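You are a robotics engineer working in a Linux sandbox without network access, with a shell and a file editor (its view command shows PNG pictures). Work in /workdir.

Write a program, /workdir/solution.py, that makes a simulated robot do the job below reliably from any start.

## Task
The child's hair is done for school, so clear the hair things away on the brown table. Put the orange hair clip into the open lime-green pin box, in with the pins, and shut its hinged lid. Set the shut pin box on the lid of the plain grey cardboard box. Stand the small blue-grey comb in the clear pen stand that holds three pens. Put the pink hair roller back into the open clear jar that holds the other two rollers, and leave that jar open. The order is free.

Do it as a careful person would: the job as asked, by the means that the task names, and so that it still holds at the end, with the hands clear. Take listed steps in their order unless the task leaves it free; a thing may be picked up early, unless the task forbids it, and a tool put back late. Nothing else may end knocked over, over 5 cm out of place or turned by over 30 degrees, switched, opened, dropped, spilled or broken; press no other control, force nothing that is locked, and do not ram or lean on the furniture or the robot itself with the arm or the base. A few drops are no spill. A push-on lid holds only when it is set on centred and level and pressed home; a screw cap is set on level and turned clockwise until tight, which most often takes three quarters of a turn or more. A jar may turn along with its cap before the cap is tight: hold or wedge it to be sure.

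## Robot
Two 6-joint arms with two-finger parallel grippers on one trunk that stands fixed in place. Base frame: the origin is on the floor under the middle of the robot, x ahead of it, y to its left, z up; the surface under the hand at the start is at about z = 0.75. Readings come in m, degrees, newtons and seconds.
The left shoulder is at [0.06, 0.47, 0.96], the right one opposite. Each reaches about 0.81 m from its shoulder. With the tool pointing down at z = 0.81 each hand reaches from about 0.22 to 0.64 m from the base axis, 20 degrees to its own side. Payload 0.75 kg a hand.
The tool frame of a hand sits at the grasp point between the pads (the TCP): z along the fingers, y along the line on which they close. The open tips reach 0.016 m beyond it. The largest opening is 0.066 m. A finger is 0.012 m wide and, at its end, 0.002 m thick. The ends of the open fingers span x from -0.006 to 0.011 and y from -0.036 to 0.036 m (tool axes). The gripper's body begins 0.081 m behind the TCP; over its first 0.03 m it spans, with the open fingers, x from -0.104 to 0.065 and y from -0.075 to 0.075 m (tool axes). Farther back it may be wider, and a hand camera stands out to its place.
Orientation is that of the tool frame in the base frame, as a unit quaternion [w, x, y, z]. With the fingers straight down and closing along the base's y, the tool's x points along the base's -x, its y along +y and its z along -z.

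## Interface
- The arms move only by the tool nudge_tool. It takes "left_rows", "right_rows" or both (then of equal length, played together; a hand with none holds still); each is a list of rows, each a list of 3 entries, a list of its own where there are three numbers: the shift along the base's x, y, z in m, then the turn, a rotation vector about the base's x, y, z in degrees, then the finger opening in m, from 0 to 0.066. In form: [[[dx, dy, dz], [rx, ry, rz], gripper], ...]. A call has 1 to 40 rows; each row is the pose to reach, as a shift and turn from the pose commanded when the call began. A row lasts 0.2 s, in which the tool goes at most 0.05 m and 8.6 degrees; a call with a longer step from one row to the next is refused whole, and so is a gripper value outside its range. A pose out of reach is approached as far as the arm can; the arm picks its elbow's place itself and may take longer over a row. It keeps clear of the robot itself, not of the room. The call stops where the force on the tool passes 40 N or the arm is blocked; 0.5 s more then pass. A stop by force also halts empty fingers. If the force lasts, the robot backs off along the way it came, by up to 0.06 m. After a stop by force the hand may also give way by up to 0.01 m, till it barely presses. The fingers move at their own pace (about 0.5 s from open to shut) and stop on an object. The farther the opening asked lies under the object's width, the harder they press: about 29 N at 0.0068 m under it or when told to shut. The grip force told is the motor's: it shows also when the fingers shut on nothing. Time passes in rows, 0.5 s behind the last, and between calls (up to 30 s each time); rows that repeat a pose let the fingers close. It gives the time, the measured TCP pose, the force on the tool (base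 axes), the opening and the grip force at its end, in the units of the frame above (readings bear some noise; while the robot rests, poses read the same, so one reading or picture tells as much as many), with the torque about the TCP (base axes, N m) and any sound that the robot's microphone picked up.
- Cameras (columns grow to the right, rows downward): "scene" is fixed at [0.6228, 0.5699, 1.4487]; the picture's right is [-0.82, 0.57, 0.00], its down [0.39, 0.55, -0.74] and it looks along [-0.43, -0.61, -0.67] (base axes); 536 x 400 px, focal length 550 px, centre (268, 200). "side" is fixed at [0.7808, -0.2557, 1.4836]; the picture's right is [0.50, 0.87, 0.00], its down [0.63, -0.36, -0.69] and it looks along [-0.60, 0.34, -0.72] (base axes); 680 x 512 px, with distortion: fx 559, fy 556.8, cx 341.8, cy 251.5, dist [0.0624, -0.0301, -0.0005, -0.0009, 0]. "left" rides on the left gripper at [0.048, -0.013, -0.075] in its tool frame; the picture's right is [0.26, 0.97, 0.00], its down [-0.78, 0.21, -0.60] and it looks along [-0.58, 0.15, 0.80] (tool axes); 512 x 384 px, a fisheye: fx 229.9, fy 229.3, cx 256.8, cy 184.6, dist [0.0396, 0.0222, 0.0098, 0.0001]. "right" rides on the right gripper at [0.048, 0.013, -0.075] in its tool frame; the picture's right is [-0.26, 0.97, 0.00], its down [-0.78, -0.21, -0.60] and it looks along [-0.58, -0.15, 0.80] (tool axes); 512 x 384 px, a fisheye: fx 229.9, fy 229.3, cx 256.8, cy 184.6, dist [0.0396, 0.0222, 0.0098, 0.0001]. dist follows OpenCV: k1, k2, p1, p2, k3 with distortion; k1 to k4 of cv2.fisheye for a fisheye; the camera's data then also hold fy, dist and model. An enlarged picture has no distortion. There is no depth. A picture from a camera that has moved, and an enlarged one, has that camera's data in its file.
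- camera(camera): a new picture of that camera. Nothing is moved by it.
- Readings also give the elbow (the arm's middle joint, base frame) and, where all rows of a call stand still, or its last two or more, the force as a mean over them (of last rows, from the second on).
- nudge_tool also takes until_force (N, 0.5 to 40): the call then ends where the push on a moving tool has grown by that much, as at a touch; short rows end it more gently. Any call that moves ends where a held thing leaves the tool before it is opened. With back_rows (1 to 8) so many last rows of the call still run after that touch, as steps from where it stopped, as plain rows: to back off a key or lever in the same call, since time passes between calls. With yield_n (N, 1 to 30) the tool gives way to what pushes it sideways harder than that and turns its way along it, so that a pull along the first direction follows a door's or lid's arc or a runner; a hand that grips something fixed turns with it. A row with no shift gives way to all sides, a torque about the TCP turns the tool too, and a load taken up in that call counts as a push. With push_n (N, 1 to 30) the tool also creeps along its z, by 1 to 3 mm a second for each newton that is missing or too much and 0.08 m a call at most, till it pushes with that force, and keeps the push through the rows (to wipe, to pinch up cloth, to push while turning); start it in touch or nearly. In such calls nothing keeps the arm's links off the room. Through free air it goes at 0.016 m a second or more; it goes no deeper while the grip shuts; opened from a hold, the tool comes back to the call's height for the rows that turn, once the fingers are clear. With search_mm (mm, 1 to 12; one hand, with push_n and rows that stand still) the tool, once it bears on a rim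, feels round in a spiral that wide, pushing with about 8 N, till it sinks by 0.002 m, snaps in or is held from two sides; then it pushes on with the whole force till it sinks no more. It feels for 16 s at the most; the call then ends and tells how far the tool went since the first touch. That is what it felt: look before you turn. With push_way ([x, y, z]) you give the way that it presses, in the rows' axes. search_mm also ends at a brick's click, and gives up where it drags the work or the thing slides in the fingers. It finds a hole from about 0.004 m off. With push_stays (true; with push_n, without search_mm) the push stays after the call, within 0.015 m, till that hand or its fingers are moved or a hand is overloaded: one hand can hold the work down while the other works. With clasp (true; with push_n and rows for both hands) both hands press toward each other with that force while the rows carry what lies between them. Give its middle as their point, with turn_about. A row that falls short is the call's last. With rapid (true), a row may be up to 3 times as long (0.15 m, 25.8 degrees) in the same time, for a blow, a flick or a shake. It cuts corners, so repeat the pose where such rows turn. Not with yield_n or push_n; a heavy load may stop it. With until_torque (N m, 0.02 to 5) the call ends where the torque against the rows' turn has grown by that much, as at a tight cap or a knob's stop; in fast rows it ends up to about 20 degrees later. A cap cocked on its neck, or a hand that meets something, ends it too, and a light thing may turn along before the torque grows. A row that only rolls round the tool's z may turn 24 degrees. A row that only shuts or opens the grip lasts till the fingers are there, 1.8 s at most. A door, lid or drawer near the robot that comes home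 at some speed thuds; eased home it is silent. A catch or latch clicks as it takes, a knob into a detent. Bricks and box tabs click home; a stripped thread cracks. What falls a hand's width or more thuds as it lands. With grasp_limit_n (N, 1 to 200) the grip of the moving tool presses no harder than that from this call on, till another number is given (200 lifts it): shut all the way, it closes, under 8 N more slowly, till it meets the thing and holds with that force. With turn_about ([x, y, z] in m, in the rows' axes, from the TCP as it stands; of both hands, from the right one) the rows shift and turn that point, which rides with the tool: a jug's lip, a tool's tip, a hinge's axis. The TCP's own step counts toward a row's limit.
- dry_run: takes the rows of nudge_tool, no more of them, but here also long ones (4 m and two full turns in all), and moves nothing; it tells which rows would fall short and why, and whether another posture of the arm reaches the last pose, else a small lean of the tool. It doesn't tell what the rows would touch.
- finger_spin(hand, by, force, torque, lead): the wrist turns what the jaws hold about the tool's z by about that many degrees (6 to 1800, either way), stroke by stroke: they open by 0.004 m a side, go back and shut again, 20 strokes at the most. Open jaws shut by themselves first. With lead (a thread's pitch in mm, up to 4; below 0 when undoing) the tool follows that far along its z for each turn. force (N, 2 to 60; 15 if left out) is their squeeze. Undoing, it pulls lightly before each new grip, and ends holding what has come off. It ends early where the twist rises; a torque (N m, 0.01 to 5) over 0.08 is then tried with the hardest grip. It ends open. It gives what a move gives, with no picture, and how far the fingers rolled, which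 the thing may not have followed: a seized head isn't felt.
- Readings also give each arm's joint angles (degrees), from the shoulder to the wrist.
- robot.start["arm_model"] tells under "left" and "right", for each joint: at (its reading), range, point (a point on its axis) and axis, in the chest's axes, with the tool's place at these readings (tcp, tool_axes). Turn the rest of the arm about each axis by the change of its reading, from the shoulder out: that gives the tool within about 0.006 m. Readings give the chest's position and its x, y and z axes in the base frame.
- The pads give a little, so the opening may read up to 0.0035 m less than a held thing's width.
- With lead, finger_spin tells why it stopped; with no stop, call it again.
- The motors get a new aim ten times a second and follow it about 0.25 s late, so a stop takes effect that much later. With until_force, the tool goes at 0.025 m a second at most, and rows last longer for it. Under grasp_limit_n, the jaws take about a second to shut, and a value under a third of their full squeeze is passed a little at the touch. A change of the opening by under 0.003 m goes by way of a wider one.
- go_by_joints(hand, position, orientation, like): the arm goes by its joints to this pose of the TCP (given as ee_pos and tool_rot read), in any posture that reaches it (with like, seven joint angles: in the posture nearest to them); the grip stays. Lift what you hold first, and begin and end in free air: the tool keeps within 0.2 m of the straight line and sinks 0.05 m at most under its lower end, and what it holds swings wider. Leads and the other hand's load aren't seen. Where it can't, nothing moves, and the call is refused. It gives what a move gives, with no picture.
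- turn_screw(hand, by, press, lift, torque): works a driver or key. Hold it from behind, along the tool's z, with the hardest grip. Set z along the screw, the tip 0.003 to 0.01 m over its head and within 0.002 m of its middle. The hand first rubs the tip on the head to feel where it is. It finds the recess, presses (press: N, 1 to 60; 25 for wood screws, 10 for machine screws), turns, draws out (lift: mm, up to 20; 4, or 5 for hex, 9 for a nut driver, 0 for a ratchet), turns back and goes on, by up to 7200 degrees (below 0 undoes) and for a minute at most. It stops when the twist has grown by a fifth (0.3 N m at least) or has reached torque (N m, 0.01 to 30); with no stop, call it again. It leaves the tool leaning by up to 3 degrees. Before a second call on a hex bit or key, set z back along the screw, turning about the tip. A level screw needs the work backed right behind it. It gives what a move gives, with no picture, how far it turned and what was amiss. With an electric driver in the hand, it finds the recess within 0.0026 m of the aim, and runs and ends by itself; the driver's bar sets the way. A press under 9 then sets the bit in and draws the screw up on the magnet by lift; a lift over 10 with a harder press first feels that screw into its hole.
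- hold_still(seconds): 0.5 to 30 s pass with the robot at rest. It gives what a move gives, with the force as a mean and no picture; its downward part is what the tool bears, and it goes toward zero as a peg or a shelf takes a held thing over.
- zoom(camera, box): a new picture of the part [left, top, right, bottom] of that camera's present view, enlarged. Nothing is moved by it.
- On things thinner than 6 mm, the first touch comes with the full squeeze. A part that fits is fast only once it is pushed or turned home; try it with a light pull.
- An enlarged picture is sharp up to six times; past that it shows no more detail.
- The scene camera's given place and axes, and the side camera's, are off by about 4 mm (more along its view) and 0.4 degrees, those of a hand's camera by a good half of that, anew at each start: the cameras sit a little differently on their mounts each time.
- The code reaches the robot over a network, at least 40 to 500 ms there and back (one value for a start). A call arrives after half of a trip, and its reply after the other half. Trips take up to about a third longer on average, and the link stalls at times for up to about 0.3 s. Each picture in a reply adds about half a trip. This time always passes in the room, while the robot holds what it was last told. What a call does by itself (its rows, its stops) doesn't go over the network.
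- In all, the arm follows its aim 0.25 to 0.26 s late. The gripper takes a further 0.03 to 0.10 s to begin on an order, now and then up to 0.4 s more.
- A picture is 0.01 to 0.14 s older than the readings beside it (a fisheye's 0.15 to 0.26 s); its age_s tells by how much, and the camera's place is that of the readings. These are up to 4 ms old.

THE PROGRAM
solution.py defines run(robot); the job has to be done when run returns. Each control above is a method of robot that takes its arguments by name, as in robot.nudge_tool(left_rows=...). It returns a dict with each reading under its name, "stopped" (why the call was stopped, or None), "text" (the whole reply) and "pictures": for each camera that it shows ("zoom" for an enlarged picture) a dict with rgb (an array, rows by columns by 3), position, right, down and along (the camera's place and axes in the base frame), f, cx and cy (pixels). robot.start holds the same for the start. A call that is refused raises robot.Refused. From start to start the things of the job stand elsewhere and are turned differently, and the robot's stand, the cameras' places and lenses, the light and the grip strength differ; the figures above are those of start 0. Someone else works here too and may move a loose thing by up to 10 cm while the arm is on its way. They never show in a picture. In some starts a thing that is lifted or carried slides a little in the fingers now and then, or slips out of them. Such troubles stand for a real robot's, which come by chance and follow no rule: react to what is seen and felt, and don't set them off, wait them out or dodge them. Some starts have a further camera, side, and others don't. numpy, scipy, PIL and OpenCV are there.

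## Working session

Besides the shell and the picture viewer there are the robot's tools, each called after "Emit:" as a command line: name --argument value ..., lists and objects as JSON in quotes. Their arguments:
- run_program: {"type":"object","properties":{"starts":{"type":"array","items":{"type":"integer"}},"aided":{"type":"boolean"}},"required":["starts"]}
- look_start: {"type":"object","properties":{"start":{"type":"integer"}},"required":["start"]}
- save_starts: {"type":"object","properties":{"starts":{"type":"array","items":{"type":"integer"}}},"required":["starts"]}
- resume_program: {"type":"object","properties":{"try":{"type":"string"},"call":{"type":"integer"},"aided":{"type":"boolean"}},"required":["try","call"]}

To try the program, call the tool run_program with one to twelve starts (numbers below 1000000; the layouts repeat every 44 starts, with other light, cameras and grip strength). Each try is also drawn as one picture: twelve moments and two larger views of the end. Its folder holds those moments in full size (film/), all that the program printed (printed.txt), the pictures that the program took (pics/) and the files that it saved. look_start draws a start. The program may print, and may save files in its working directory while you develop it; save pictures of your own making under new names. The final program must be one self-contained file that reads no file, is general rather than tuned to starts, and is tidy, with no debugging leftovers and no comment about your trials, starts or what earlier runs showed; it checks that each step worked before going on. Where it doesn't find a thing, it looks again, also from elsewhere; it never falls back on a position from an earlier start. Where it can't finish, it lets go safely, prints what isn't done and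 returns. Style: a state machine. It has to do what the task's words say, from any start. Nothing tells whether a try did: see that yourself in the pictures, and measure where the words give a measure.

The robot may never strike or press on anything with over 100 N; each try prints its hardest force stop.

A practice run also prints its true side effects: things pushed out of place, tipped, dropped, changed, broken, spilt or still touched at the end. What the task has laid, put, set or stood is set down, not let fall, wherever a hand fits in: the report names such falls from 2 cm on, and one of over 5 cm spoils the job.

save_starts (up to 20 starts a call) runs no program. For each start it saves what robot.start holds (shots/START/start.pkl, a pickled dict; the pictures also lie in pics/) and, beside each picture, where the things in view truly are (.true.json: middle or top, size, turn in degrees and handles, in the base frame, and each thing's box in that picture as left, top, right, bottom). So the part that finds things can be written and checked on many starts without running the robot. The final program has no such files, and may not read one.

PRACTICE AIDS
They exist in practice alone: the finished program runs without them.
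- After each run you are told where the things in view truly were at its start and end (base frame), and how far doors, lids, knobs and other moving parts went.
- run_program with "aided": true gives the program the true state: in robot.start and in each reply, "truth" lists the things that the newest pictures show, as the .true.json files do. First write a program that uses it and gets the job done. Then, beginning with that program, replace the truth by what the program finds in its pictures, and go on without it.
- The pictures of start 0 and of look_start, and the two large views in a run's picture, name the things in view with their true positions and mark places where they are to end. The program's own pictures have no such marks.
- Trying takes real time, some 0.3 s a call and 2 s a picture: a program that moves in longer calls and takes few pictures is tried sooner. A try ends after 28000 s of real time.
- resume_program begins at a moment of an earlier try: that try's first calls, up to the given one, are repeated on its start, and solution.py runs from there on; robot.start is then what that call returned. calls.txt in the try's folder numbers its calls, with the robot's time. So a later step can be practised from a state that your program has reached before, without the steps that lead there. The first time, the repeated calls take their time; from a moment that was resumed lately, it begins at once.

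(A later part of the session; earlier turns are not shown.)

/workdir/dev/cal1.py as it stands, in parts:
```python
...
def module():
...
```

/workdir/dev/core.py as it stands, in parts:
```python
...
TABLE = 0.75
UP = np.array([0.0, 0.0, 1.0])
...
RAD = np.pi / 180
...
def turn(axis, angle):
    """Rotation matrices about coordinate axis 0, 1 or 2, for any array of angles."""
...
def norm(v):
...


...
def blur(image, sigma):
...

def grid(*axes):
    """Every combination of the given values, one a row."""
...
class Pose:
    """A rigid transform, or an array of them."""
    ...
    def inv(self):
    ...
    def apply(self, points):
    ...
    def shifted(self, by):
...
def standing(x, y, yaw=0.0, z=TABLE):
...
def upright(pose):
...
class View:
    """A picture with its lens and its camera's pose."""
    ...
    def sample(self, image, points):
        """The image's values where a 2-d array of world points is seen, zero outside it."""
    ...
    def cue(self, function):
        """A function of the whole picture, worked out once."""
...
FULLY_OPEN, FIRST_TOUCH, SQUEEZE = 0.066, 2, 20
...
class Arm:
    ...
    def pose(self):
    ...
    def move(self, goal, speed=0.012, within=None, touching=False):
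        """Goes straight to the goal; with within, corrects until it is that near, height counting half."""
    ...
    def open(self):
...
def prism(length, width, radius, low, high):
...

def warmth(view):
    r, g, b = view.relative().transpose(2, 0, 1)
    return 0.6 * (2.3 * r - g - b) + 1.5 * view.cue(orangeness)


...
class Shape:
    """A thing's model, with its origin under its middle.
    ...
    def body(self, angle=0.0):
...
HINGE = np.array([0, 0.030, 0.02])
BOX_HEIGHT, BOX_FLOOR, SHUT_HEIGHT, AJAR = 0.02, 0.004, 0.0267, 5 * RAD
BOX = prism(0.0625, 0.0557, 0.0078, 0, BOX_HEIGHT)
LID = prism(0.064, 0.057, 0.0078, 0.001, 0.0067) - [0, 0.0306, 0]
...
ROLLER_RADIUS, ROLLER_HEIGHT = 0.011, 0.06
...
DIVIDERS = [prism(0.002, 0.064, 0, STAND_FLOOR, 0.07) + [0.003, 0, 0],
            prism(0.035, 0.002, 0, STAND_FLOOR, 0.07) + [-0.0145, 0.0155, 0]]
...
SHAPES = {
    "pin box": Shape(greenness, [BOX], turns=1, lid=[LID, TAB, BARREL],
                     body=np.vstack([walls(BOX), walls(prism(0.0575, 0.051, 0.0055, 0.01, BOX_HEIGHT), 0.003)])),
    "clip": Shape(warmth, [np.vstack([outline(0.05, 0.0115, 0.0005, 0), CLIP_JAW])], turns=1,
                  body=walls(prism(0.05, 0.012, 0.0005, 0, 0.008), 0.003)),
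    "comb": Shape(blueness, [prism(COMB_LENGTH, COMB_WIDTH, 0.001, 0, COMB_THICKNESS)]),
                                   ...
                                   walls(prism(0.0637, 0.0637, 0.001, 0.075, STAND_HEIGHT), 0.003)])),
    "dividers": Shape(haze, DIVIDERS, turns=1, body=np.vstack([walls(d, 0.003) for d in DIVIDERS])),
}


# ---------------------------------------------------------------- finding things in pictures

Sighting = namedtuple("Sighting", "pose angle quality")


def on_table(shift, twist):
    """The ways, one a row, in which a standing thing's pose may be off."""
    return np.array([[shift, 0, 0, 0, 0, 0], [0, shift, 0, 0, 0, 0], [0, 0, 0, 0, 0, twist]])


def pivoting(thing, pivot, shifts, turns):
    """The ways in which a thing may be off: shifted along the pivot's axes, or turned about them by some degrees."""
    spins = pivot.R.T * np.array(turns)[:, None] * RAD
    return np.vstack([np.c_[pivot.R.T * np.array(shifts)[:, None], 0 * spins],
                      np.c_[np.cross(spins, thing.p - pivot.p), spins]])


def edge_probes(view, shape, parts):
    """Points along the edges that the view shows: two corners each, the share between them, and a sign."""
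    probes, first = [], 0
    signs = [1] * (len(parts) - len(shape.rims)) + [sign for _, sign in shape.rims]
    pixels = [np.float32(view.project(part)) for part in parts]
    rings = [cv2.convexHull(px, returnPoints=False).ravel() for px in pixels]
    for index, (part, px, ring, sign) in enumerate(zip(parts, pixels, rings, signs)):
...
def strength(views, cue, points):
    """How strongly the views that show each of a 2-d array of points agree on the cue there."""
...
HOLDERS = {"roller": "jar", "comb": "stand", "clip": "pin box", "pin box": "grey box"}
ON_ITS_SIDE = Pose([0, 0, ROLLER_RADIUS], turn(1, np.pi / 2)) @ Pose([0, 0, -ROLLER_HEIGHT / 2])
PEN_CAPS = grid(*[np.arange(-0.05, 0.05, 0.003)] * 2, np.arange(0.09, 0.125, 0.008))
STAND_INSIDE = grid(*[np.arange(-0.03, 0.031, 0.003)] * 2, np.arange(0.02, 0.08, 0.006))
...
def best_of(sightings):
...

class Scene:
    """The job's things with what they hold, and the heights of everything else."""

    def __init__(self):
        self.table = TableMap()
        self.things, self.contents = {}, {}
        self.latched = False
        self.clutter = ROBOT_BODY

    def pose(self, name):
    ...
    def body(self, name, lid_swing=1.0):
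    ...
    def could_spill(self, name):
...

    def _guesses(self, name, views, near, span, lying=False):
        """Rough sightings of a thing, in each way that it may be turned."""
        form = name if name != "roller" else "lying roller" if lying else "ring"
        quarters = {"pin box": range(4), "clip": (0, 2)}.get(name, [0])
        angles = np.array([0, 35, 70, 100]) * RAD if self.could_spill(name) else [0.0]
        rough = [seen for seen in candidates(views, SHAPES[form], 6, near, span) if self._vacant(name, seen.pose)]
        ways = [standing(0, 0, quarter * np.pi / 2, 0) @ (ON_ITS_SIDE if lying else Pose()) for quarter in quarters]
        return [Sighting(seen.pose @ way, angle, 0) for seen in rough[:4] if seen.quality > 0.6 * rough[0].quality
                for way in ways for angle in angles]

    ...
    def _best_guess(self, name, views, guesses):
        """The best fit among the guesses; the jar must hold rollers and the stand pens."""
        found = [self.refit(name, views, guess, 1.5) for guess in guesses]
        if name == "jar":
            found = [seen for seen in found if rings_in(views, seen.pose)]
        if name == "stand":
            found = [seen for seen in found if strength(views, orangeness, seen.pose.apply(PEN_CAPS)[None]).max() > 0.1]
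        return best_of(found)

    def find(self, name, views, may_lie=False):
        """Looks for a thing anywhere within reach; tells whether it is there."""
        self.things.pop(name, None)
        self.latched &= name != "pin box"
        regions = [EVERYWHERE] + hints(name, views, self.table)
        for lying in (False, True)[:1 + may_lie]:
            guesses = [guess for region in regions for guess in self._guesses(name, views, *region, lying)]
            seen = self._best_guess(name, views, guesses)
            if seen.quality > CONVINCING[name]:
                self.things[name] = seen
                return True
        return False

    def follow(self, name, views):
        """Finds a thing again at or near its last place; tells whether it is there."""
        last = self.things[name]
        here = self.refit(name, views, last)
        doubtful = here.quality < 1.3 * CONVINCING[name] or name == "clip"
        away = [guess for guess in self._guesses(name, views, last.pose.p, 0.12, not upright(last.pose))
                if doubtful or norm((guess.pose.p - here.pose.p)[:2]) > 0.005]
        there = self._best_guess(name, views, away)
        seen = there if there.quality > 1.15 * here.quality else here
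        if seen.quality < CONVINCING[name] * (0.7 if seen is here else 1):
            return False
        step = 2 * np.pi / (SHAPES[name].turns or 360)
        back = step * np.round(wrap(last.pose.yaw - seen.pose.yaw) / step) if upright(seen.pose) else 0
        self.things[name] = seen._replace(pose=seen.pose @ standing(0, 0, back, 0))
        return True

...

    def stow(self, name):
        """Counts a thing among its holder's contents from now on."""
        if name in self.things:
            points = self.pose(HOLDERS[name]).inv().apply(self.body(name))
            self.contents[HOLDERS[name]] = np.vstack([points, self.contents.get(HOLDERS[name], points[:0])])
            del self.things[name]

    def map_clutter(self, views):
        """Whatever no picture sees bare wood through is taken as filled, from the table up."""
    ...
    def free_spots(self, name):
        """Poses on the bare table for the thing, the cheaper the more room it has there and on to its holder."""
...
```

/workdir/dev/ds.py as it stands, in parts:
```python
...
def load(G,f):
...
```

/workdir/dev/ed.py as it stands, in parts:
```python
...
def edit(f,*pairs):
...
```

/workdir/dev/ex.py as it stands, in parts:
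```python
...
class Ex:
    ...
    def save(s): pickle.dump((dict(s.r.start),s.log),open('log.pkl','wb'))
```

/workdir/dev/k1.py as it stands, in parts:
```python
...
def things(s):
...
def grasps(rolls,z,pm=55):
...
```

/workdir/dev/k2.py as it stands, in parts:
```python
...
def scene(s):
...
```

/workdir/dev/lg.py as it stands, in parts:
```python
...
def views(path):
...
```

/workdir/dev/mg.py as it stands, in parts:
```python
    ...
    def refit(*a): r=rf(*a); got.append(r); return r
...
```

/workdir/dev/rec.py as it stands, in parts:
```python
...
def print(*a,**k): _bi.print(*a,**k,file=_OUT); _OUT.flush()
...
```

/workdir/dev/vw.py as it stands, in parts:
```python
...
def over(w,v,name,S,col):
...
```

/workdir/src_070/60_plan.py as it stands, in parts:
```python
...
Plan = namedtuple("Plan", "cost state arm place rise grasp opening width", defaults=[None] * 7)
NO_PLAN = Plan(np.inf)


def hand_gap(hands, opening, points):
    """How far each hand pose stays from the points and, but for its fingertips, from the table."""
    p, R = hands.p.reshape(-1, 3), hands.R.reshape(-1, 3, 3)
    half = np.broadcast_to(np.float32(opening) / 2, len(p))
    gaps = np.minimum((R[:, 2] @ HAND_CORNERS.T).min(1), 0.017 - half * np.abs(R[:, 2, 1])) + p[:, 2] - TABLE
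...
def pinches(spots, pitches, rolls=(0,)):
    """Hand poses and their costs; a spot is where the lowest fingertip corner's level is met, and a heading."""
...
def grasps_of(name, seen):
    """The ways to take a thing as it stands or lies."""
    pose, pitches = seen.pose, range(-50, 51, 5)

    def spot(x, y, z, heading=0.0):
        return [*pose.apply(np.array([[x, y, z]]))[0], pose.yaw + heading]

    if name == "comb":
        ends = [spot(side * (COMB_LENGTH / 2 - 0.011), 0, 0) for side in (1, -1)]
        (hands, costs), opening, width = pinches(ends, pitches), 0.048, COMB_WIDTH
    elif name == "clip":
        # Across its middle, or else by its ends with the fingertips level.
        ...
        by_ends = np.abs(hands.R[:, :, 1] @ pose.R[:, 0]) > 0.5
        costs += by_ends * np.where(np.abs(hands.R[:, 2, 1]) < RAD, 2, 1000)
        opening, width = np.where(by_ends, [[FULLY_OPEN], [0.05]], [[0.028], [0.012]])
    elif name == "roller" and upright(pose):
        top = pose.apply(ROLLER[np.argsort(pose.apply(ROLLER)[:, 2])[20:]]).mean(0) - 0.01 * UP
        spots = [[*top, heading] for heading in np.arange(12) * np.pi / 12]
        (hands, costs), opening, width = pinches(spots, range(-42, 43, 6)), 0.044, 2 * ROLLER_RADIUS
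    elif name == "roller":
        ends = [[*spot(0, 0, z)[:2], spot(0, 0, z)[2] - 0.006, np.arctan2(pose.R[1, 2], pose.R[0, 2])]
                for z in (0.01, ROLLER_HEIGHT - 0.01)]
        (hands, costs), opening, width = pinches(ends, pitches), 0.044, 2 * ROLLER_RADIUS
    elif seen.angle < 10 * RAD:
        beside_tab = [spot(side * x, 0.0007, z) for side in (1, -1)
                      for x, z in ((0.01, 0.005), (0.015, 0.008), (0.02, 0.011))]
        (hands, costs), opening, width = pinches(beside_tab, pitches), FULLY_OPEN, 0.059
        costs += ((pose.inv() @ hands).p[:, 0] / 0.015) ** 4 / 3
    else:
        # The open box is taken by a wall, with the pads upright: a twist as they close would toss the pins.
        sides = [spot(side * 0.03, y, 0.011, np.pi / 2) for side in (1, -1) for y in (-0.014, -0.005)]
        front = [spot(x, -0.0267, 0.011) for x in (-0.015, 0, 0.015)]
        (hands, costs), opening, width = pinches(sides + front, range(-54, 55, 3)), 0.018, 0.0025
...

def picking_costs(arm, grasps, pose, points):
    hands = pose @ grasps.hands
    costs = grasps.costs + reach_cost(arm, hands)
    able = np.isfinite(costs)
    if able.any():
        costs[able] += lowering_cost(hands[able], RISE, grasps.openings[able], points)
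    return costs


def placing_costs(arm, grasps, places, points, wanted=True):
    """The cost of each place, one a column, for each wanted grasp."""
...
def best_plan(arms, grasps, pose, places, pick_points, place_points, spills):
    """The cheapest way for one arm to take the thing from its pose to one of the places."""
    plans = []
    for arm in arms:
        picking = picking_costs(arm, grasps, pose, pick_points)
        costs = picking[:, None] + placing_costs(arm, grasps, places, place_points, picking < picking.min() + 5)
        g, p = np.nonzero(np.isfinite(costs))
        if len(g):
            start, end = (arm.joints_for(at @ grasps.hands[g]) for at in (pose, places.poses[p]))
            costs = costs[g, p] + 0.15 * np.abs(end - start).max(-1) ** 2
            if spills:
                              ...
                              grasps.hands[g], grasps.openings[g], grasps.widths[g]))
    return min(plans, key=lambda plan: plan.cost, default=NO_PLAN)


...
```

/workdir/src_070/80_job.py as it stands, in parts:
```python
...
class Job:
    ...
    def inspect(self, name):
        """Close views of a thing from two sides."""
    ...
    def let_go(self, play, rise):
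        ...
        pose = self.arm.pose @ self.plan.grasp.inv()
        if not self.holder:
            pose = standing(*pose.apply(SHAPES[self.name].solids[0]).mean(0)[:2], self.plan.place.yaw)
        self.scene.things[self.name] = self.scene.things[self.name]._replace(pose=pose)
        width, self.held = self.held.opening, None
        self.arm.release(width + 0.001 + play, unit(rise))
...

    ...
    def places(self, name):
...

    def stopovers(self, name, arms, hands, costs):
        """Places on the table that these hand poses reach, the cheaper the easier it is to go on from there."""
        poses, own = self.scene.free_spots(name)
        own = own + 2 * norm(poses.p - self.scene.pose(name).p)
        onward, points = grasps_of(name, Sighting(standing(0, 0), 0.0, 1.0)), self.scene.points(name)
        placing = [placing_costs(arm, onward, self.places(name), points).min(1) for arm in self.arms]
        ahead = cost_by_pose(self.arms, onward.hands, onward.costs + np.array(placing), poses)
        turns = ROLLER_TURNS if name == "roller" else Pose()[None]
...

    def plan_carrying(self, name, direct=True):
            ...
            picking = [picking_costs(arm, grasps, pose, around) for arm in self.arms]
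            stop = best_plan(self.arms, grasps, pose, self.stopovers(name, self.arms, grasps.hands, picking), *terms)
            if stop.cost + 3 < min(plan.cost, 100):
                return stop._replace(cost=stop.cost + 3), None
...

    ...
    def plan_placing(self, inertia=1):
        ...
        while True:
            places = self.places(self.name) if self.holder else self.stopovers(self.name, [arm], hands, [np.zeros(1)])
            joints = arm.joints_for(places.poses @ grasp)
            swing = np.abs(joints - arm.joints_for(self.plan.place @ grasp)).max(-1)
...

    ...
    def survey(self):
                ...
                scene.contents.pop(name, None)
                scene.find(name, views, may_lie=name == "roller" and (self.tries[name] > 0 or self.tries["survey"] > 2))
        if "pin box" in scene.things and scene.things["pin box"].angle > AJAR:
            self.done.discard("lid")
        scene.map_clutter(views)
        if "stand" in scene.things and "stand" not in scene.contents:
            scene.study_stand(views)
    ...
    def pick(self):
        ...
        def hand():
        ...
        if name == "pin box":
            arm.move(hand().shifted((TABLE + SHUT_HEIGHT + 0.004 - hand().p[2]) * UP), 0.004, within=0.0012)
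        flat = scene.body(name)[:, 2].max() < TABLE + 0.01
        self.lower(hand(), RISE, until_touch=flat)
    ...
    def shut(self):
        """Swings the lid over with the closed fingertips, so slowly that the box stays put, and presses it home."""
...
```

```bash
cd /workdir/dev; cat > pe.py <<'E'
from ds import *
G=module(); globals().update({k:v for k,v in G.items() if not k.startswith('__')})
def redness(view):
    _,rg,gb=view.cue(View.tones); return np.clip(2*np.minimum(rg-0.3,1-4*gb),0,1)
def redness2(view):
    _,rg,gb=view.cue(View.tones); return np.clip(2*np.minimum(rg-0.15,1-4*gb),0,1)
def orange2(view):
    _,rg,gb=view.cue(View.tones); return np.clip(5*np.minimum(rg+0.05,gb),0,1)
def blobs(views,cue,pose,sig=5):
    a=np.arange(-0.075,0.076,0.003); out=[];raw=[]
    for z in np.arange(0.09,0.125,0.006):
        L=strength(views,cue,pose.apply(grid(a,a,[z])).reshape(len(a),-1,3)); out.append((L-blur(L,sig))[8:-8,8:-8].max()); raw.append(L[8:-8,8:-8].max())
    return max(out),max(raw)
def hollow(views,pose):
    # share of see-through: how white the inside is
    P=pose.apply(STAND_INSIDE)[None]
    return np.mean([ (v.sample(v.cue(brightness),P)*v.sample(v.cue(View.shown),P)).sum() for v in views])/np.mean([v.sample(v.cue(View.shown),P).sum() for v in views])
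out=[]
for f in sys.argv[2:]:
    n=os.path.basename(f); R=pickle.load(open('/workdir/mg0/'+n,'rb'))['stand']; sc,views,close,truth=load(G,f)
    seen=[]
    for p,Rm,_,q,d in sorted(R['all'],key=lambda a:-a[3]):
        if q<0.15 or any(norm(p-s)<0.01 for s in seen): continue
        seen.append(p); P=Pose(p,Rm)
        out.append((n[:-4],d,q,*blobs(views,orangeness,P),*blobs(views,orange2,P),*blobs(views,redness,P),*blobs(views,redness2,P),hollow(views,P),p[0],p[1]))
pickle.dump(out,open(sys.argv[1],'wb'))
E
export OMP_NUM_THREADS=1 OPENBLAS_NUM_THREADS=1; time (python3 pe.py pe0.pkl $(cat l0.txt) & python3 pe.py pe1.pkl $(cat l1.txt); wait)
cat > per.py <<'E'
import pickle,numpy as np
np.set_printoptions(precision=2,suppress=True,linewidth=200)
O=pickle.load(open('pe0.pkl','rb'))+pickle.load(open('pe1.pkl','rb'))
X=np.array([o[1:] for o in O]); N=np.array([o[0] for o in O]); T=X[:,0]<0.008; F=X[:,0]>0.12; M=~T&~F
print(T.sum(),F.sum(),M.sum())
for i,n in enumerate('q or orraw o2 o2raw red redraw red2 red2raw white'.split()):
    print('%7s'%n,'true',np.percentile(X[T,i+1],[0,2,10,50,100]),'false',np.percentile(X[F,i+1],[0,50,90,98,100]))
print('near misses'); 
for i in np.argsort(-X[:,1]*M)[:8]: print(N[i],X[i])
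E
python3 per.py
```

```text
117 356 51
      q true [0.3  0.32 0.35 0.39 0.51] false [0.15 0.22 0.31 0.35 0.37]
     or true [0.19 0.22 0.26 0.33 0.45] false [0.   0.05 0.22 0.26 0.31]
  orraw true [0.2  0.24 0.3  0.37 0.5 ] false [0.   0.08 0.28 0.32 0.36]
     o2 true [0.19 0.24 0.28 0.36 0.47] false [0.06 0.16 0.25 0.29 0.32]
  o2raw true [0.22 0.28 0.33 0.43 0.5 ] false [0.07 0.25 0.44 0.5  0.5 ]
    red true [0.19 0.23 0.24 0.31 0.48] false [0.   0.   0.14 0.23 0.36]
 redraw true [0.2  0.24 0.26 0.33 0.5 ] false [0.   0.   0.15 0.25 0.5 ]
   red2 true [0.32 0.33 0.35 0.4  0.47] false [0.   0.01 0.2  0.28 0.36]
red2raw true [0.35 0.36 0.39 0.44 0.5 ] false [0.   0.01 0.24 0.49 0.5 ]
  white true [0.05 0.08 0.11 0.17 0.27] false [-0.71  0.49  0.62  0.65  0.72]
near misses
063_start190 [0.01 0.43 0.31 0.35 0.38 0.44 0.35 0.38 0.45 0.5  0.2  0.41 0.22]
050_start66 [0.02 0.28 0.31 0.35 0.36 0.42 0.24 0.26 0.35 0.39 0.21 0.42 0.21]
043_start97 [0.02 0.27 0.36 0.39 0.33 0.38 0.31 0.33 0.4  0.44 0.14 0.47 0.26]
069_start235 [0.02 0.25 0.34 0.4  0.33 0.39 0.33 0.35 0.39 0.44 0.26 0.42 0.25]
069_start234 [0.02 0.25 0.27 0.3  0.34 0.38 0.25 0.27 0.37 0.4  0.16 0.42 0.21]
052_start142 [0.02 0.25 0.44 0.47 0.45 0.5  0.32 0.33 0.37 0.4  0.14 0.47 0.26]
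061_start174 [0.02 0.23 0.32 0.36 0.34 0.37 0.38 0.41 0.45 0.5  0.21 0.42 0.21]
062_start176 [0.02 0.23 0.33 0.37 0.29 0.34 0.26 0.27 0.33 0.36 0.25 0.42 0.25]
real	0m28.511s
user	0m55.330s
sys	0m0.577s
```

```bash
cd /workdir/dev; cat >> per.py <<'E'
S=np.minimum(X[:,2],X[:,8])
print('min(or,red2) true',np.percentile(S[T],[0,2,10,50,100]),'false',np.percentile(S[F],[50,90,98,99,100]))
for i in np.argsort(-S*F)[:14]: print(N[i],X[i])
print('by product')
S2=S*X[:,1]
print('true',np.percentile(S2[T]*10,[0,2,10,50,100]),'false',np.percentile(S2[F]*10,[50,90,98,99,100]))
for i in np.argsort(-S2*F)[:6]: print(N[i],X[i])
for i in np.argsort(S+~T*9)[:6]: print(N[i],X[i])
print(set(N)-set(N[T]))
E
python3 per.py | tail -32
```

```text
061_start174 [0.02 0.23 0.32 0.36 0.34 0.37 0.38 0.41 0.45 0.5  0.21 0.42 0.21]
062_start176 [0.02 0.23 0.33 0.37 0.29 0.34 0.26 0.27 0.33 0.36 0.25 0.42 0.25]
min(or,red2) true [0.19 0.22 0.26 0.33 0.4 ] false [0.01 0.18 0.23 0.24 0.24]
062_start180 [ 0.34  0.16  0.24  0.25  0.24  0.33  0.26  0.5   0.3   0.5  -0.43  0.66  0.33]
050_start126 [0.28 0.2  0.27 0.33 0.26 0.41 0.18 0.18 0.24 0.25 0.45 0.29 0.47]
052_start143 [0.28 0.19 0.26 0.3  0.21 0.36 0.12 0.12 0.24 0.25 0.56 0.29 0.41]
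062_start183 [0.22 0.2  0.24 0.29 0.2  0.26 0.15 0.15 0.24 0.25 0.62 0.26 0.38]
062_start183 [0.24 0.18 0.24 0.29 0.2  0.26 0.15 0.15 0.24 0.25 0.62 0.26 0.4 ]
060_start165 [0.24 0.21 0.24 0.3  0.2  0.44 0.13 0.14 0.24 0.25 0.61 0.27 0.4 ]
062_start183 [0.26 0.16 0.23 0.29 0.2  0.26 0.15 0.15 0.24 0.25 0.61 0.26 0.43]
054_start161 [ 0.36  0.17  0.23  0.25  0.27  0.41  0.24  0.25  0.23  0.25 -0.15  0.71  0.36]
042_start94 [ 0.34  0.16  0.23  0.25  0.31  0.5   0.36  0.5   0.33  0.5  -0.35  0.66  0.41]
058_start209 [ 0.35  0.16  0.23  0.25  0.21  0.25  0.15  0.16  0.24  0.25 -0.15  0.67  0.32]
062_start183 [0.28 0.2  0.23 0.26 0.2  0.25 0.12 0.13 0.24 0.25 0.59 0.26 0.44]
060_start165 [0.26 0.21 0.24 0.3  0.28 0.5  0.13 0.13 0.23 0.25 0.56 0.26 0.43]
060_start165 [0.28 0.24 0.24 0.3  0.3  0.5  0.15 0.16 0.23 0.25 0.51 0.26 0.44]
058_start209 [ 0.34  0.16  0.23  0.25  0.21  0.25  0.19  0.37  0.27  0.49 -0.4   0.63  0.36]
by product
true [0.68 0.85 0.97 1.3  1.85] false [0.02 0.35 0.48 0.53 0.6 ]
074_start1038 [0.2  0.35 0.17 0.2  0.17 0.32 0.15 0.17 0.21 0.24 0.5  0.33 0.35]
060_start165 [0.28 0.24 0.24 0.3  0.3  0.5  0.15 0.16 0.23 0.25 0.51 0.26 0.44]
062_start183 [0.19 0.32 0.24 0.29 0.17 0.26 0.07 0.07 0.17 0.18 0.59 0.27 0.35]
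050_start126 [0.22 0.24 0.26 0.33 0.26 0.41 0.15 0.15 0.23 0.24 0.55 0.3  0.42]
060_start165 [0.19 0.35 0.23 0.3  0.15 0.28 0.1  0.1  0.15 0.17 0.63 0.27 0.36]
060_start165 [0.24 0.21 0.24 0.3  0.2  0.44 0.13 0.14 0.24 0.25 0.61 0.27 0.4 ]
069_start236 [0.   0.37 0.19 0.2  0.21 0.25 0.25 0.26 0.39 0.42 0.17 0.42 0.23]
043_start101 [0.   0.39 0.2  0.22 0.3  0.35 0.24 0.25 0.35 0.39 0.11 0.38 0.21]
053_start150 [0.   0.42 0.22 0.24 0.26 0.29 0.25 0.27 0.33 0.36 0.19 0.38 0.14]
053_start154 [0.   0.46 0.22 0.24 0.19 0.22 0.19 0.2  0.36 0.39 0.24 0.42 0.23]
060_start167 [0.   0.4  0.23 0.27 0.29 0.33 0.23 0.24 0.37 0.4  0.15 0.34 0.25]
063_start188 [0.   0.41 0.24 0.26 0.27 0.31 0.34 0.37 0.43 0.48 0.18 0.42 0.23]
{np.str_('063_start190')}
```

```bash
cd /workdir/dev; cat > pe.py <<'E'
from ds import *
G=module(); globals().update({k:v for k,v in G.items() if not k.startswith('__')})
def redness(view):
    _,rg,gb=view.cue(View.tones); return 2*np.minimum(rg-0.15,1-4*gb)
def feats(views,P):
    caps=P.apply(PEN_CAPS)[None]
    return [strength(views,orangeness,caps).max(),strength(views,redness,caps).max(),strength(views,brightness,P.apply(STAND_INSIDE)[None]).mean()]
out=[]
for f in sys.argv[2:]:
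    n=os.path.basename(f); R=pickle.load(open('/workdir/mg0/'+n,'rb'))['stand']; sc,views,close,truth=load(G,f)
    seen=[]
    for p,Rm,_,q,d in sorted(R['all'],key=lambda a:-a[3]):
        if q<0.18 or any(norm(p-s)<0.01 for s in seen): continue
        seen.append(p); P=Pose(p,Rm)
        out.append((n[:-4],d,q,*feats(views,P),*feats(close,P),*feats(close[:1],P),*feats(close[1:],P),*feats(close[1:]+views[:1],P),p[0],p[1]))
pickle.dump(out,open(sys.argv[1],'wb'))
E
export OMP_NUM_THREADS=1 OPENBLAS_NUM_THREADS=1; time (python3 pe.py pe0.pkl $(cat l0.txt) & python3 pe.py pe1.pkl $(cat l1.txt); wait)
cat > per.py <<'E'
import pickle,numpy as np
np.set_printoptions(precision=2,suppress=True,linewidth=200)
O=pickle.load(open('pe0.pkl','rb'))+pickle.load(open('pe1.pkl','rb'))
X=np.array([o[1:] for o in O]); N=np.array([o[0] for o in O]); T=(X[:,0]<0.012)&(X[:,1]>0.29)&(N!='074_start1038'); F=X[:,0]>0.12; M=~T&~F
print(T.sum(),F.sum(),M.sum())
for i,n in enumerate('q or red white cor cred cwhite 1or 1red 1white 2or 2red 2white sor sred swhite'.split()):
    print('%7s'%n,'true',np.percentile(X[T,i+1],[0,2,10,50,90,98,100]),'false',np.percentile(X[F,i+1],[0,10,50,90,98,100]))
for r in X[N=='074_start1038']: print(r)
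ok=(np.minimum(X[:,2],X[:,3])>0.1)&(X[:,4]<0.3)
print('false passing'); 
for i in np.flatnonzero(ok&F): print(N[i],X[i,[0,1,2,3,4,-2,-1]])
E
python3 per.py
```

```text
117 268 20
      q true [0.3  0.32 0.35 0.39 0.45 0.48 0.51] false [0.18 0.2  0.24 0.32 0.35 0.37]
     or true [0.19 0.24 0.29 0.37 0.44 0.47 0.5 ] false [0.   0.03 0.08 0.23 0.3  0.34]
    red true [0.34 0.36 0.38 0.44 0.5  0.5  0.5 ] false [0.   0.   0.   0.17 0.25 0.5 ]
  white true [0.12 0.14 0.15 0.19 0.23 0.25 0.26] false [0.   0.01 0.38 0.43 0.44 0.46]
    cor true [0.31 0.36 0.4  0.46 0.5  0.5  0.5 ] false [0.   0.   0.03 0.06 0.1  0.25]
   cred true [0.5 0.5 0.5 0.5 0.5 0.5 0.5] false [0.   0.   0.   0.02 0.07 0.24]
 cwhite true [0.14 0.15 0.16 0.19 0.22 0.24 0.24] false [0.   0.   0.19 0.24 0.25 0.47]
    1or true [0.26 0.31 0.36 0.46 0.5  0.5  0.5 ] false [0.   0.   0.   0.06 0.11 0.5 ]
   1red true [0.5 0.5 0.5 0.5 0.5 0.5 0.5] false [0.   0.   0.   0.   0.04 0.48]
 1white true [0.1  0.11 0.13 0.18 0.22 0.23 0.24] false [0.   0.   0.   0.36 0.48 0.49]
    2or true [0.32 0.36 0.42 0.5  0.5  0.5  0.5 ] false [0.   0.   0.05 0.11 0.15 0.2 ]
   2red true [0.5 0.5 0.5 0.5 0.5 0.5 0.5] false [0.   0.   0.   0.04 0.13 0.22]
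 2white true [0.1  0.15 0.18 0.2  0.23 0.25 0.25] false [0.   0.   0.3  0.49 0.49 0.49]
    sor true [0.25 0.28 0.37 0.43 0.5  0.5  0.5 ] false [0.   0.   0.07 0.25 0.28 0.33]
   sred true [0.43 0.48 0.5  0.5  0.5  0.5  0.5 ] false [0.   0.   0.   0.22 0.25 0.32]
 swhite true [0.09 0.1  0.11 0.16 0.21 0.24 0.25] false [0.   0.   0.3  0.44 0.45 0.49]
[0.2  0.35 0.24 0.25 0.39 0.04 0.   0.46 0.05 0.   0.45 0.04 0.   0.47 0.25 0.25 0.43 0.33 0.35]
[0.   0.34 0.35 0.49 0.15 0.39 0.5  0.07 0.5  0.5  0.02 0.5  0.5  0.11 0.41 0.5  0.06 0.42 0.18]
[0.23 0.23 0.25 0.25 0.39 0.04 0.   0.47 0.05 0.   0.48 0.04 0.   0.47 0.26 0.25 0.42 0.33 0.39]
[0.28 0.23 0.23 0.25 0.3  0.04 0.   0.35 0.05 0.   0.32 0.04 0.   0.38 0.25 0.25 0.3  0.32 0.44]
[0.25 0.19 0.25 0.25 0.36 0.04 0.   0.47 0.05 0.   0.48 0.05 0.   0.46 0.25 0.25 0.42 0.33 0.41]
false passing
045_start124 [0.37 0.19 0.25 0.25 0.02 0.68 0.33]
052_start141 [ 0.67  0.18  0.25  0.25  0.02  0.65 -0.37]
060_start167 [0.33 0.18 0.25 0.5  0.01 0.62 0.44]
real	0m17.109s
user	0m32.613s
sys	0m0.490s
```

```bash
cd /workdir/keep/1040; ls pics | grep png | tr '\n' ' '; cat printed.txt; tail -30 calls.txt | cut -c1-150
```

```text
000_left.png 000_right.png 000_scene.png 000_side.png 004_scene.png 006_right.png 009_right.png 011_right.png 014_right.png 016_left.png 019_left.png 021_left.png 024_left.png 027_left.png 031_left.png 037_right.png 041_right.png 049_right.png 051_right.png 055_right.png 069_right.png 073_right.png 079_left.png 084_left.png 092_left.png 094_left.png 097_left.png 116_left.png 119_left.png 123_left.png 127_left.png 136_left.png 139_left.png 142_left.png 157_left.png 160_left.png 165_right.png 169_right.png 174_right.png 178_right.png 189_right.png 191_right.png 195_right.png 199_right.png 209_right.png 213_right.png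 216_right.png 232_right.png 235_right.png 239_right.png 243_right.png 250_right.png 252_right.png 256_right.png 268_right.png 271_right.png 277_left.png 281_left.png 291_left.png 294_left.png 300_scene.png 302_right.png 304_right.png 306_right.png 308_right.png 311_left.png 314_left.png 316_left.png 318_left.png 322_right.png 327_right.png 333_right.png 337_right.png 345_right.png 347_right.png 350_right.png 353_right.png 367_right.png 370_right.png 375_left.png 382_right.png 386_right.png 393_left.png 397_left.png 406_left.png 408_left.png 411_left.png 413_left.png 416_left.png 430_left.png 433_left.png Trouble: the left arm stopped: stopped in row 14 (left hand): the held thing left the tool; the commanded pose is now the measured one
361 687.7 s nudge_tool
362 688.9 s nudge_tool
363 689.0 s camera
364 691.2 s nudge_tool
365 691.3 s camera
366 697.0 s nudge_tool
367 698.0 s nudge_tool
368 698.1 s camera
369 702.4 s nudge_tool
370 702.5 s camera
371 707.3 s nudge_tool
372 708.3 s nudge_tool
373 708.4 s camera
374 709.7 s nudge_tool
375 710.9 s nudge_tool
376 711.9 s nudge_tool
377 712.7 s nudge_tool
378 713.5 s nudge_tool
379 714.3 s nudge_tool
380 715.1 s nudge_tool
381 715.9 s nudge_tool
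382 717.0 s nudge_tool
383 718.5 s nudge_tool
384 719.4 s nudge_tool
385 723.5 s nudge_tool
386 723.5 s camera
387 730.0 s nudge_tool
388 731.4 s nudge_tool
389 731.5 s camera
390 735.7 s nudge_tool
```

```bash
cd /workdir/keep/1040/pics; python3 -c "
from PIL import Image
import numpy as np
fs='268_right 271_right 333_right 337_right 367_right 370_right 393_left 430_left 433_left'.split()
T=[np.array(Image.open(f+'.png').convert('RGB')) for f in fs]
Image.fromarray(np.vstack([np.hstack(T[i:i+3]) for i in (0,3,6)])).save('/workdir/v/a.png')"
```

```text
(no output)
```

View /workdir/v/a.png

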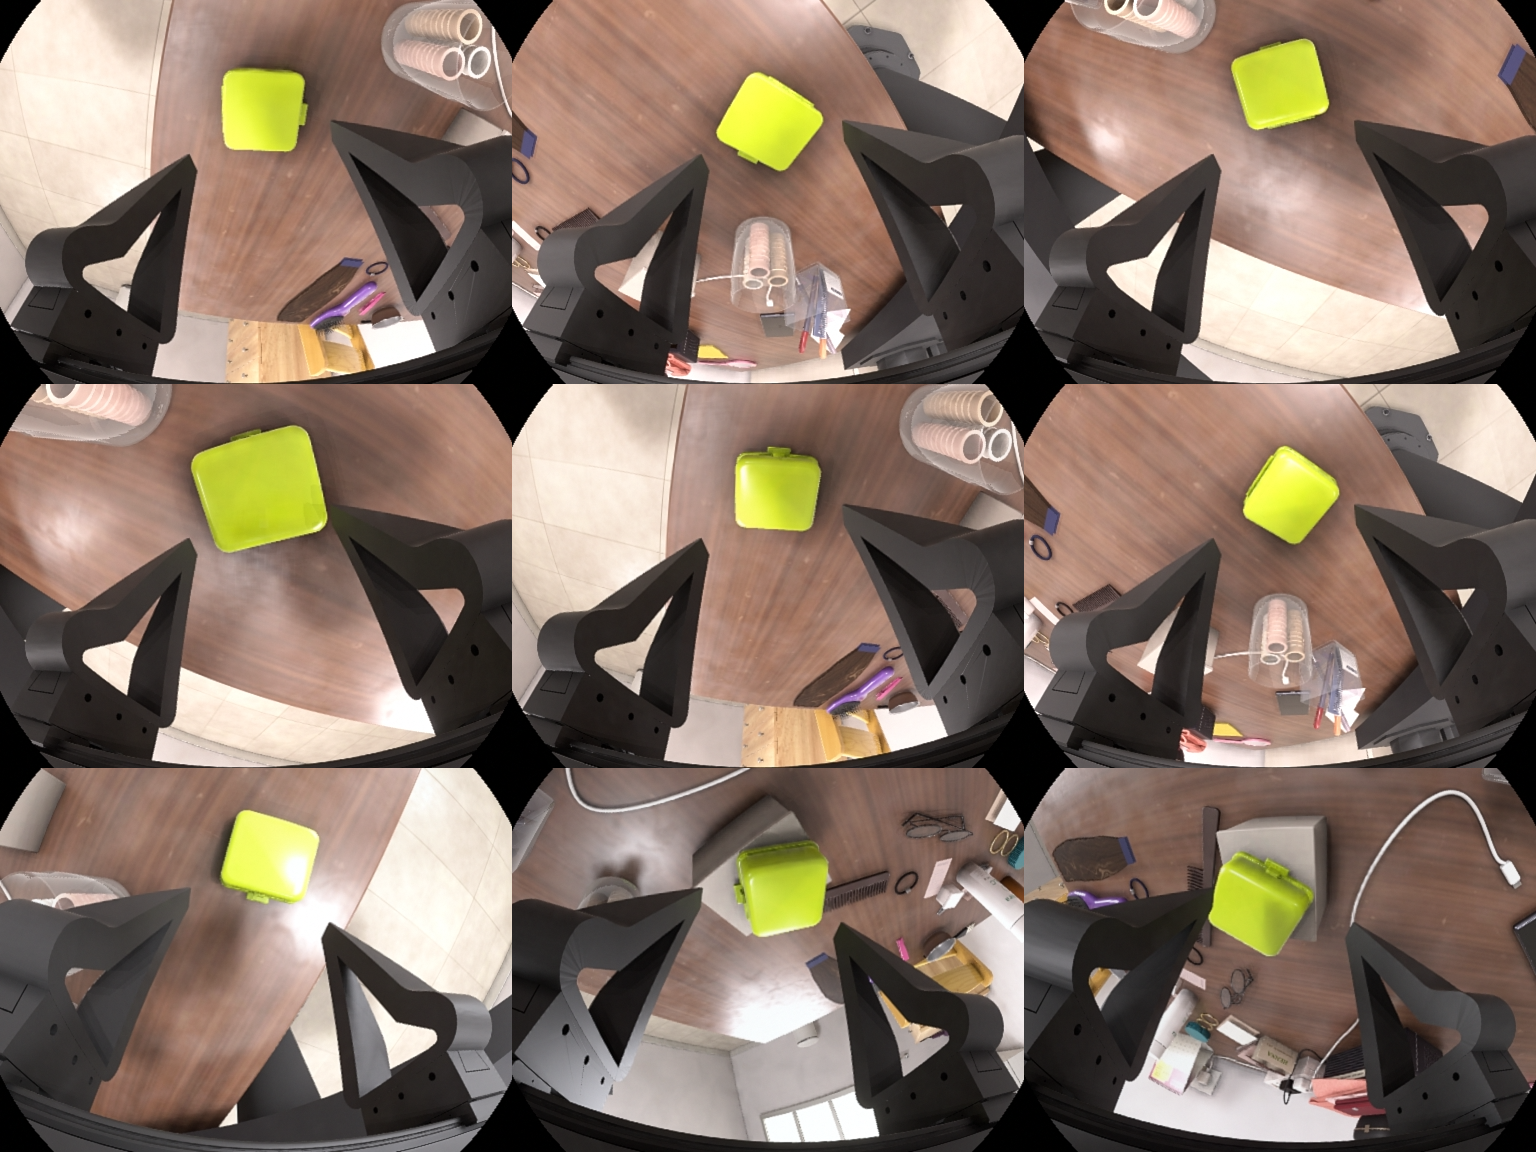

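```bash
cd /workdir/dev; cat ed.py; cat > e1.py <<'E'
from ed import *
edit('40',('''def warmth(view):''','''def redness(view):
    _, rg, gb = view.cue(View.tones)
    return 2 * np.minimum(rg - 0.15, 1 - 4 * gb)


def warmth(view):'''),
('''    "clip": Shape(warmth''','''    "pin box on end": Shape(greenness, [prism(SHUT_HEIGHT, 0.057, 0.002, 0, BOX_LENGTH)]),
    "clip": Shape(warmth'''),
('''BOX_HEIGHT, BOX_FLOOR, SHUT_HEIGHT, AJAR = 0.02, 0.004, 0.0267, 5 * RAD
BOX = prism(0.0625, 0.0557''','''BOX_LENGTH, BOX_HEIGHT, BOX_FLOOR, SHUT_HEIGHT, AJAR = 0.0625, 0.02, 0.004, 0.0267, 5 * RAD
BOX = prism(BOX_LENGTH, 0.0557'''),
('''for d in DIVIDERS])),
}
''','''for d in DIVIDERS])),
}


def tumbled(quarters, length, height):
    """A thing's pose over a standing one's, after so many quarter turns about its y axis."""
    middle = Pose([0, 0, (length if quarters % 2 else height) / 2], turn(1, quarters * np.pi / 2))
    return middle @ Pose([0, 0, -height / 2])


# The ways in which a thing may come to rest after a fall; the first is how it should stand.
RIGHT_WAY_UP = Pose()
RESTS = {"roller": [RIGHT_WAY_UP, tumbled(1, 2 * ROLLER_RADIUS, ROLLER_HEIGHT)],
         "pin box": [RIGHT_WAY_UP] + [tumbled(quarters, BOX_LENGTH, SHUT_HEIGHT) for quarters in (1, 3, 2)]}


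def rest_of(name, pose):
    if name == "roller":
        return RESTS[name][not upright(pose)]
    return max(RESTS.get(name, [RIGHT_WAY_UP]), key=lambda rest: rest.R[2] @ pose.R[2])


def settled(name, pose):
    """Where a thing that is let go in this pose comes to rest on the table."""
    rest = rest_of(name, pose)
    return standing(*pose.apply(SHAPES[name].solids[0]).mean(0)[:2], (pose @ rest.inv()).yaw) @ rest
'''))
edit('60',('''    def spot(x, y, z, heading=0.0):
        return [*pose.apply(np.array([[x, y, z]]))[0], pose.yaw + heading]
''','''    def spot(x, y, z, heading=0.0):
        return [*pose.apply(np.array([[x, y, z]]))[0], settled(name, pose).yaw + heading]
'''.replace('settled(name, pose).yaw','(pose @ rest.inv()).yaw')),
('''    pose, pitches = seen.pose, range(-50, 51, 5)
''','''    pose, rest, pitches = seen.pose, rest_of(name, seen.pose), range(-50, 51, 5)
'''),
('''        ends = [[*spot(0, 0, z)[:2], spot(0, 0, z)[2] - 0.006, np.arctan2(pose.R[1, 2], pose.R[0, 2])]
                for z in (0.01, ROLLER_HEIGHT - 0.01)]
''','''        ends = [np.subtract(spot(0, 0, z), [0, 0, 0.006, 0]) for z in (0.01, ROLLER_HEIGHT - 0.01)]
'''),
('''    elif seen.angle < 10 * RAD:
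''','''    elif rest is not RIGHT_WAY_UP:
        near_ends = [spot(side * x, 0.0007, SHUT_HEIGHT / 2) for side in (1, -1) for x in (0.011, 0.016)]
        (hands, costs), opening, width = pinches(near_ends, pitches), FULLY_OPEN, 0.059
    elif seen.angle < 10 * RAD:
'''))
edit('70',('''ON_ITS_SIDE = Pose([0, 0, ROLLER_RADIUS], turn(1, np.pi / 2)) @ Pose([0, 0, -ROLLER_HEIGHT / 2])
''','''# The models by which things are first found, upright and tipped over.
FORMS = {"roller": ("ring", "lying roller"), "pin box": ("pin box", "pin box on end")}
'''),
('''class Scene:
''','''def holds_pens(views, stand):
    """Tells whether the thing there is clear, not white, with an orange and a red pen cap above it."""
    caps = min(strength(views, cue, stand.apply(PEN_CAPS)[None]).max() for cue in (orangeness, redness))
    return caps > 0.1 and strength(views, brightness, stand.apply(STAND_INSIDE)[None]).mean() < 0.33


class Scene:
'''),
('''[seen for seen in found if strength(views, orangeness, seen.pose.apply(PEN_CAPS)[None]).max() > 0.1]''','''[seen for seen in found if holds_pens(views, seen.pose)]'''),
('''    def _guesses(self, name, views, near, span, lying=False):
        """Rough sightings of a thing, in each way that it may be turned."""
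        form = name if name != "roller" else "lying roller" if lying else "ring"
        quarters = {"pin box": range(4), "clip": (0, 2)}.get(name, [0])
        angles = np.array([0, 35, 70, 100]) * RAD if self.could_spill(name) else [0.0]
''','''    def _guesses(self, name, views, near, span, rest):
        """Rough sightings of a thing that rests so, in each way that it may be turned."""
        form = FORMS.get(name, [name])[not upright(rest)]
        quarters = {"pin box": range(4), "clip": (0, 2), "pin box on end": (0, 2)}.get(form, [0])
        angles = np.array([0, 35, 70, 100]) * RAD if self.could_spill(name) and rest is RIGHT_WAY_UP else [0.0]
'''),
('''@ (ON_ITS_SIDE if lying else Pose()) for quarter''','''@ rest for quarter'''),
('''    def find(self, name, views, may_lie=False):''','''    def find(self, name, views, may_have_fallen=False):'''),
('''        for lying in (False, True)[:1 + may_lie]:
            guesses = [guess for region in regions for guess in self._guesses(name, views, *region, lying)]
''','''        for rest in RESTS[name] if may_have_fallen and name in RESTS else [RIGHT_WAY_UP]:
            guesses = [guess for region in regions for guess in self._guesses(name, views, *region, rest)]
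'''),
('''last.pose.p, 0.12, not upright(last.pose))''','''last.pose.p, 0.12, rest_of(name, last.pose))'''),
('''    def stow(self, name):
''','''    def study_box(self, views):
        """Notes which way up the pin box has come to rest, now that it has been shut."""
        last = self.things["pin box"]
        seen = best_of(self._best_guess("pin box", views, self._guesses("pin box", views, last.pose.p, 0.04, rest))
                       for rest in RESTS["pin box"])
        if seen.quality > self.refit("pin box", views, last).quality:
            self.things["pin box"] = seen
            self.latched |= seen.angle < AJAR

    def stow(self, name):
'''))
edit('80',('''        if not self.holder:
            pose = standing(*pose.apply(SHAPES[self.name].solids[0]).mean(0)[:2], self.plan.place.yaw)
        self.scene.things[self.name] = self.scene.things[self.name]._replace(pose=pose)
''','''        pose = pose if self.holder else settled(self.name, pose)
        self.scene.things[self.name] = self.scene.things[self.name]._replace(pose=pose)
'''),
('''    def stopovers(self, name, arms, hands, costs):
        """Places on the table that these hand poses reach, the cheaper the easier it is to go on from there."""
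        poses, own = self.scene.free_spots(name)
        own = own + 2 * norm(poses.p - self.scene.pose(name).p)
        onward, points = grasps_of(name, Sighting(standing(0, 0), 0.0, 1.0)), self.scene.points(name)
        placing = [placing_costs(arm, onward, self.places(name), points).min(1) for arm in self.arms]
''','''    def stopovers(self, name, rest, arms, hands, costs):
        """Places on the table that these hand poses reach, the cheaper the easier it is to go on from there."""
        poses, own = self.scene.free_spots(name)
        poses, own = poses @ rest, own + 2 * norm(poses.p - self.scene.pose(name).p)
        onward, points = grasps_of(name, Sighting(standing(0, 0) @ rest, 0.0, 1.0)), self.scene.points(name)
        placing = [placing_costs(arm, onward, self.places(name), points).min(1) if rest is RIGHT_WAY_UP
                   else righting_costs(onward, rest) for arm in self.arms]
'''),
('''            stop = best_plan(self.arms, grasps, pose, self.stopovers(name, self.arms, grasps.hands, picking), *terms)
''','''            rests = RESTS[name] if name == "pin box" and rest_of(name, pose) is not RIGHT_WAY_UP else [RIGHT_WAY_UP]
            stops = (self.stopovers(name, rest, self.arms, grasps.hands, picking) for rest in rests)
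            stop = min((best_plan(self.arms, grasps, pose, places, *terms) for places in stops), key=cost_of)
'''),
('''            places = self.places(self.name) if self.holder else self.stopovers(self.name, [arm], hands, [np.zeros(1)])
''','''            places = (self.places(self.name) if self.holder else
                      self.stopovers(self.name, rest_of(self.name, self.plan.place), [arm], hands, [np.zeros(1)]))
'''),
('''                scene.find(name, views, may_lie=name == "roller" and (self.tries[name] > 0 or self.tries["survey"] > 2))
        if "pin box" in scene.things and scene.things["pin box"].angle > AJAR:
            self.done.discard("lid")
        scene.map_clutter(views)
''','''                scene.find(name, views, may_have_fallen=self.tries[name] > 0 or self.tries["survey"] > 2)
        scene.map_clutter(views)
        self.tries["unseen"] = 0 if {"jar", "stand"} <= set(scene.things) else self.tries["unseen"] + 1
        if 0 < self.tries["unseen"] < 3:
            return self.survey
        if self.tries["pin box"] and "pin box" in scene.things:
            scene.study_box(self.inspect("pin box"))
        if "pin box" in scene.things and scene.things["pin box"].angle > AJAR:
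            self.done.discard("lid")
'''),
('''            arm.move(hand().shifted((TABLE + SHUT_HEIGHT + 0.004 - hand().p[2]) * UP), 0.004, within=0.0012)
''','''            arm.move(hand().shifted((scene.body(name, 0)[:, 2].max() + 0.004 - hand().p[2]) * UP), 0.004, within=0.0012)
'''))
edit('60',('''NO_PLAN = Plan(np.inf)

''','''NO_PLAN = Plan(np.inf)


def cost_of(plan):
    return plan.cost

'''),
('''def picking_costs(''','''def righting_costs(grasps, rest):
    """The cost of the quarter turns that right an overturned thing; only a grasp that leans far makes the next one."""
    overturn, lean = np.arccos(rest.R[2, 2]), np.arccos(np.clip(-grasps.hands.R[:, 2, 2], -1, 1))
    return np.where(lean < overturn - 42 * RAD, 5 * overturn, np.inf)


def picking_costs('''))
E
PYTHONPATH=. python3 e1.py; cd ../src; sed -i 's/key=lambda plan: plan.cost/key=cost_of/' 60_plan.py; grep -n "cost_of" *.py; sed -n '/def verify/,/return self.choose/p' 80_job.py
```

```text
import glob
def edit(f,*pairs):
    f=glob.glob('/workdir/src/%s*.py'%f)[0] if f.isdigit() else f
    s=open(f).read()
    for a,b in pairs:
        assert s.count(a)==1,(f,s.count(a),a)
        s=s.replace(a,b)
    open(f,'w').write(s)
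def cut(f,a,b,new):
    f=glob.glob('/workdir/src/%s*.py'%f)[0]
    s=open(f).read(); assert s.count(a)==1,(f,s.count(a),a)
    i=s.index(a); j=s.index(b,i) if b else len(s)
    open(f,'w').write(s[:i]+new+s[j:])
60_plan.py:30:def cost_of(plan):
60_plan.py:246:    return min(plans, key=cost_of, default=NO_PLAN)
60_plan.py:280:    return min(plans, key=cost_of)
60_plan.py:299:    return min(plans, key=cost_of, default=NO_PLAN)
80_job.py:260:            stop = min((best_plan(self.arms, grasps, pose, places, *terms) for places in stops), key=cost_of)
    def verify(self):
        """Looks whether the thing just handled is as it should be."""
        if self.holder:
            if not self.check_stowed(self.name):
                raise Trouble(f"the {self.name} is not seen in its place")
        elif not self.scene.follow(self.name, self.inspect(self.name)):
            raise Trouble(f"the {self.name} is not where it was left")
        elif self.plan.state == "shut" and self.scene.things["pin box"].angle < AJAR:
            self.scene.latched = self.plan.arm.clicked or self.tries["lid"] > 2
            if self.scene.latched:
                self.scene.things["pin box"] = self.scene.things["pin box"]._replace(angle=0.0)
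                self.done.add("lid")
        return self.choose
```

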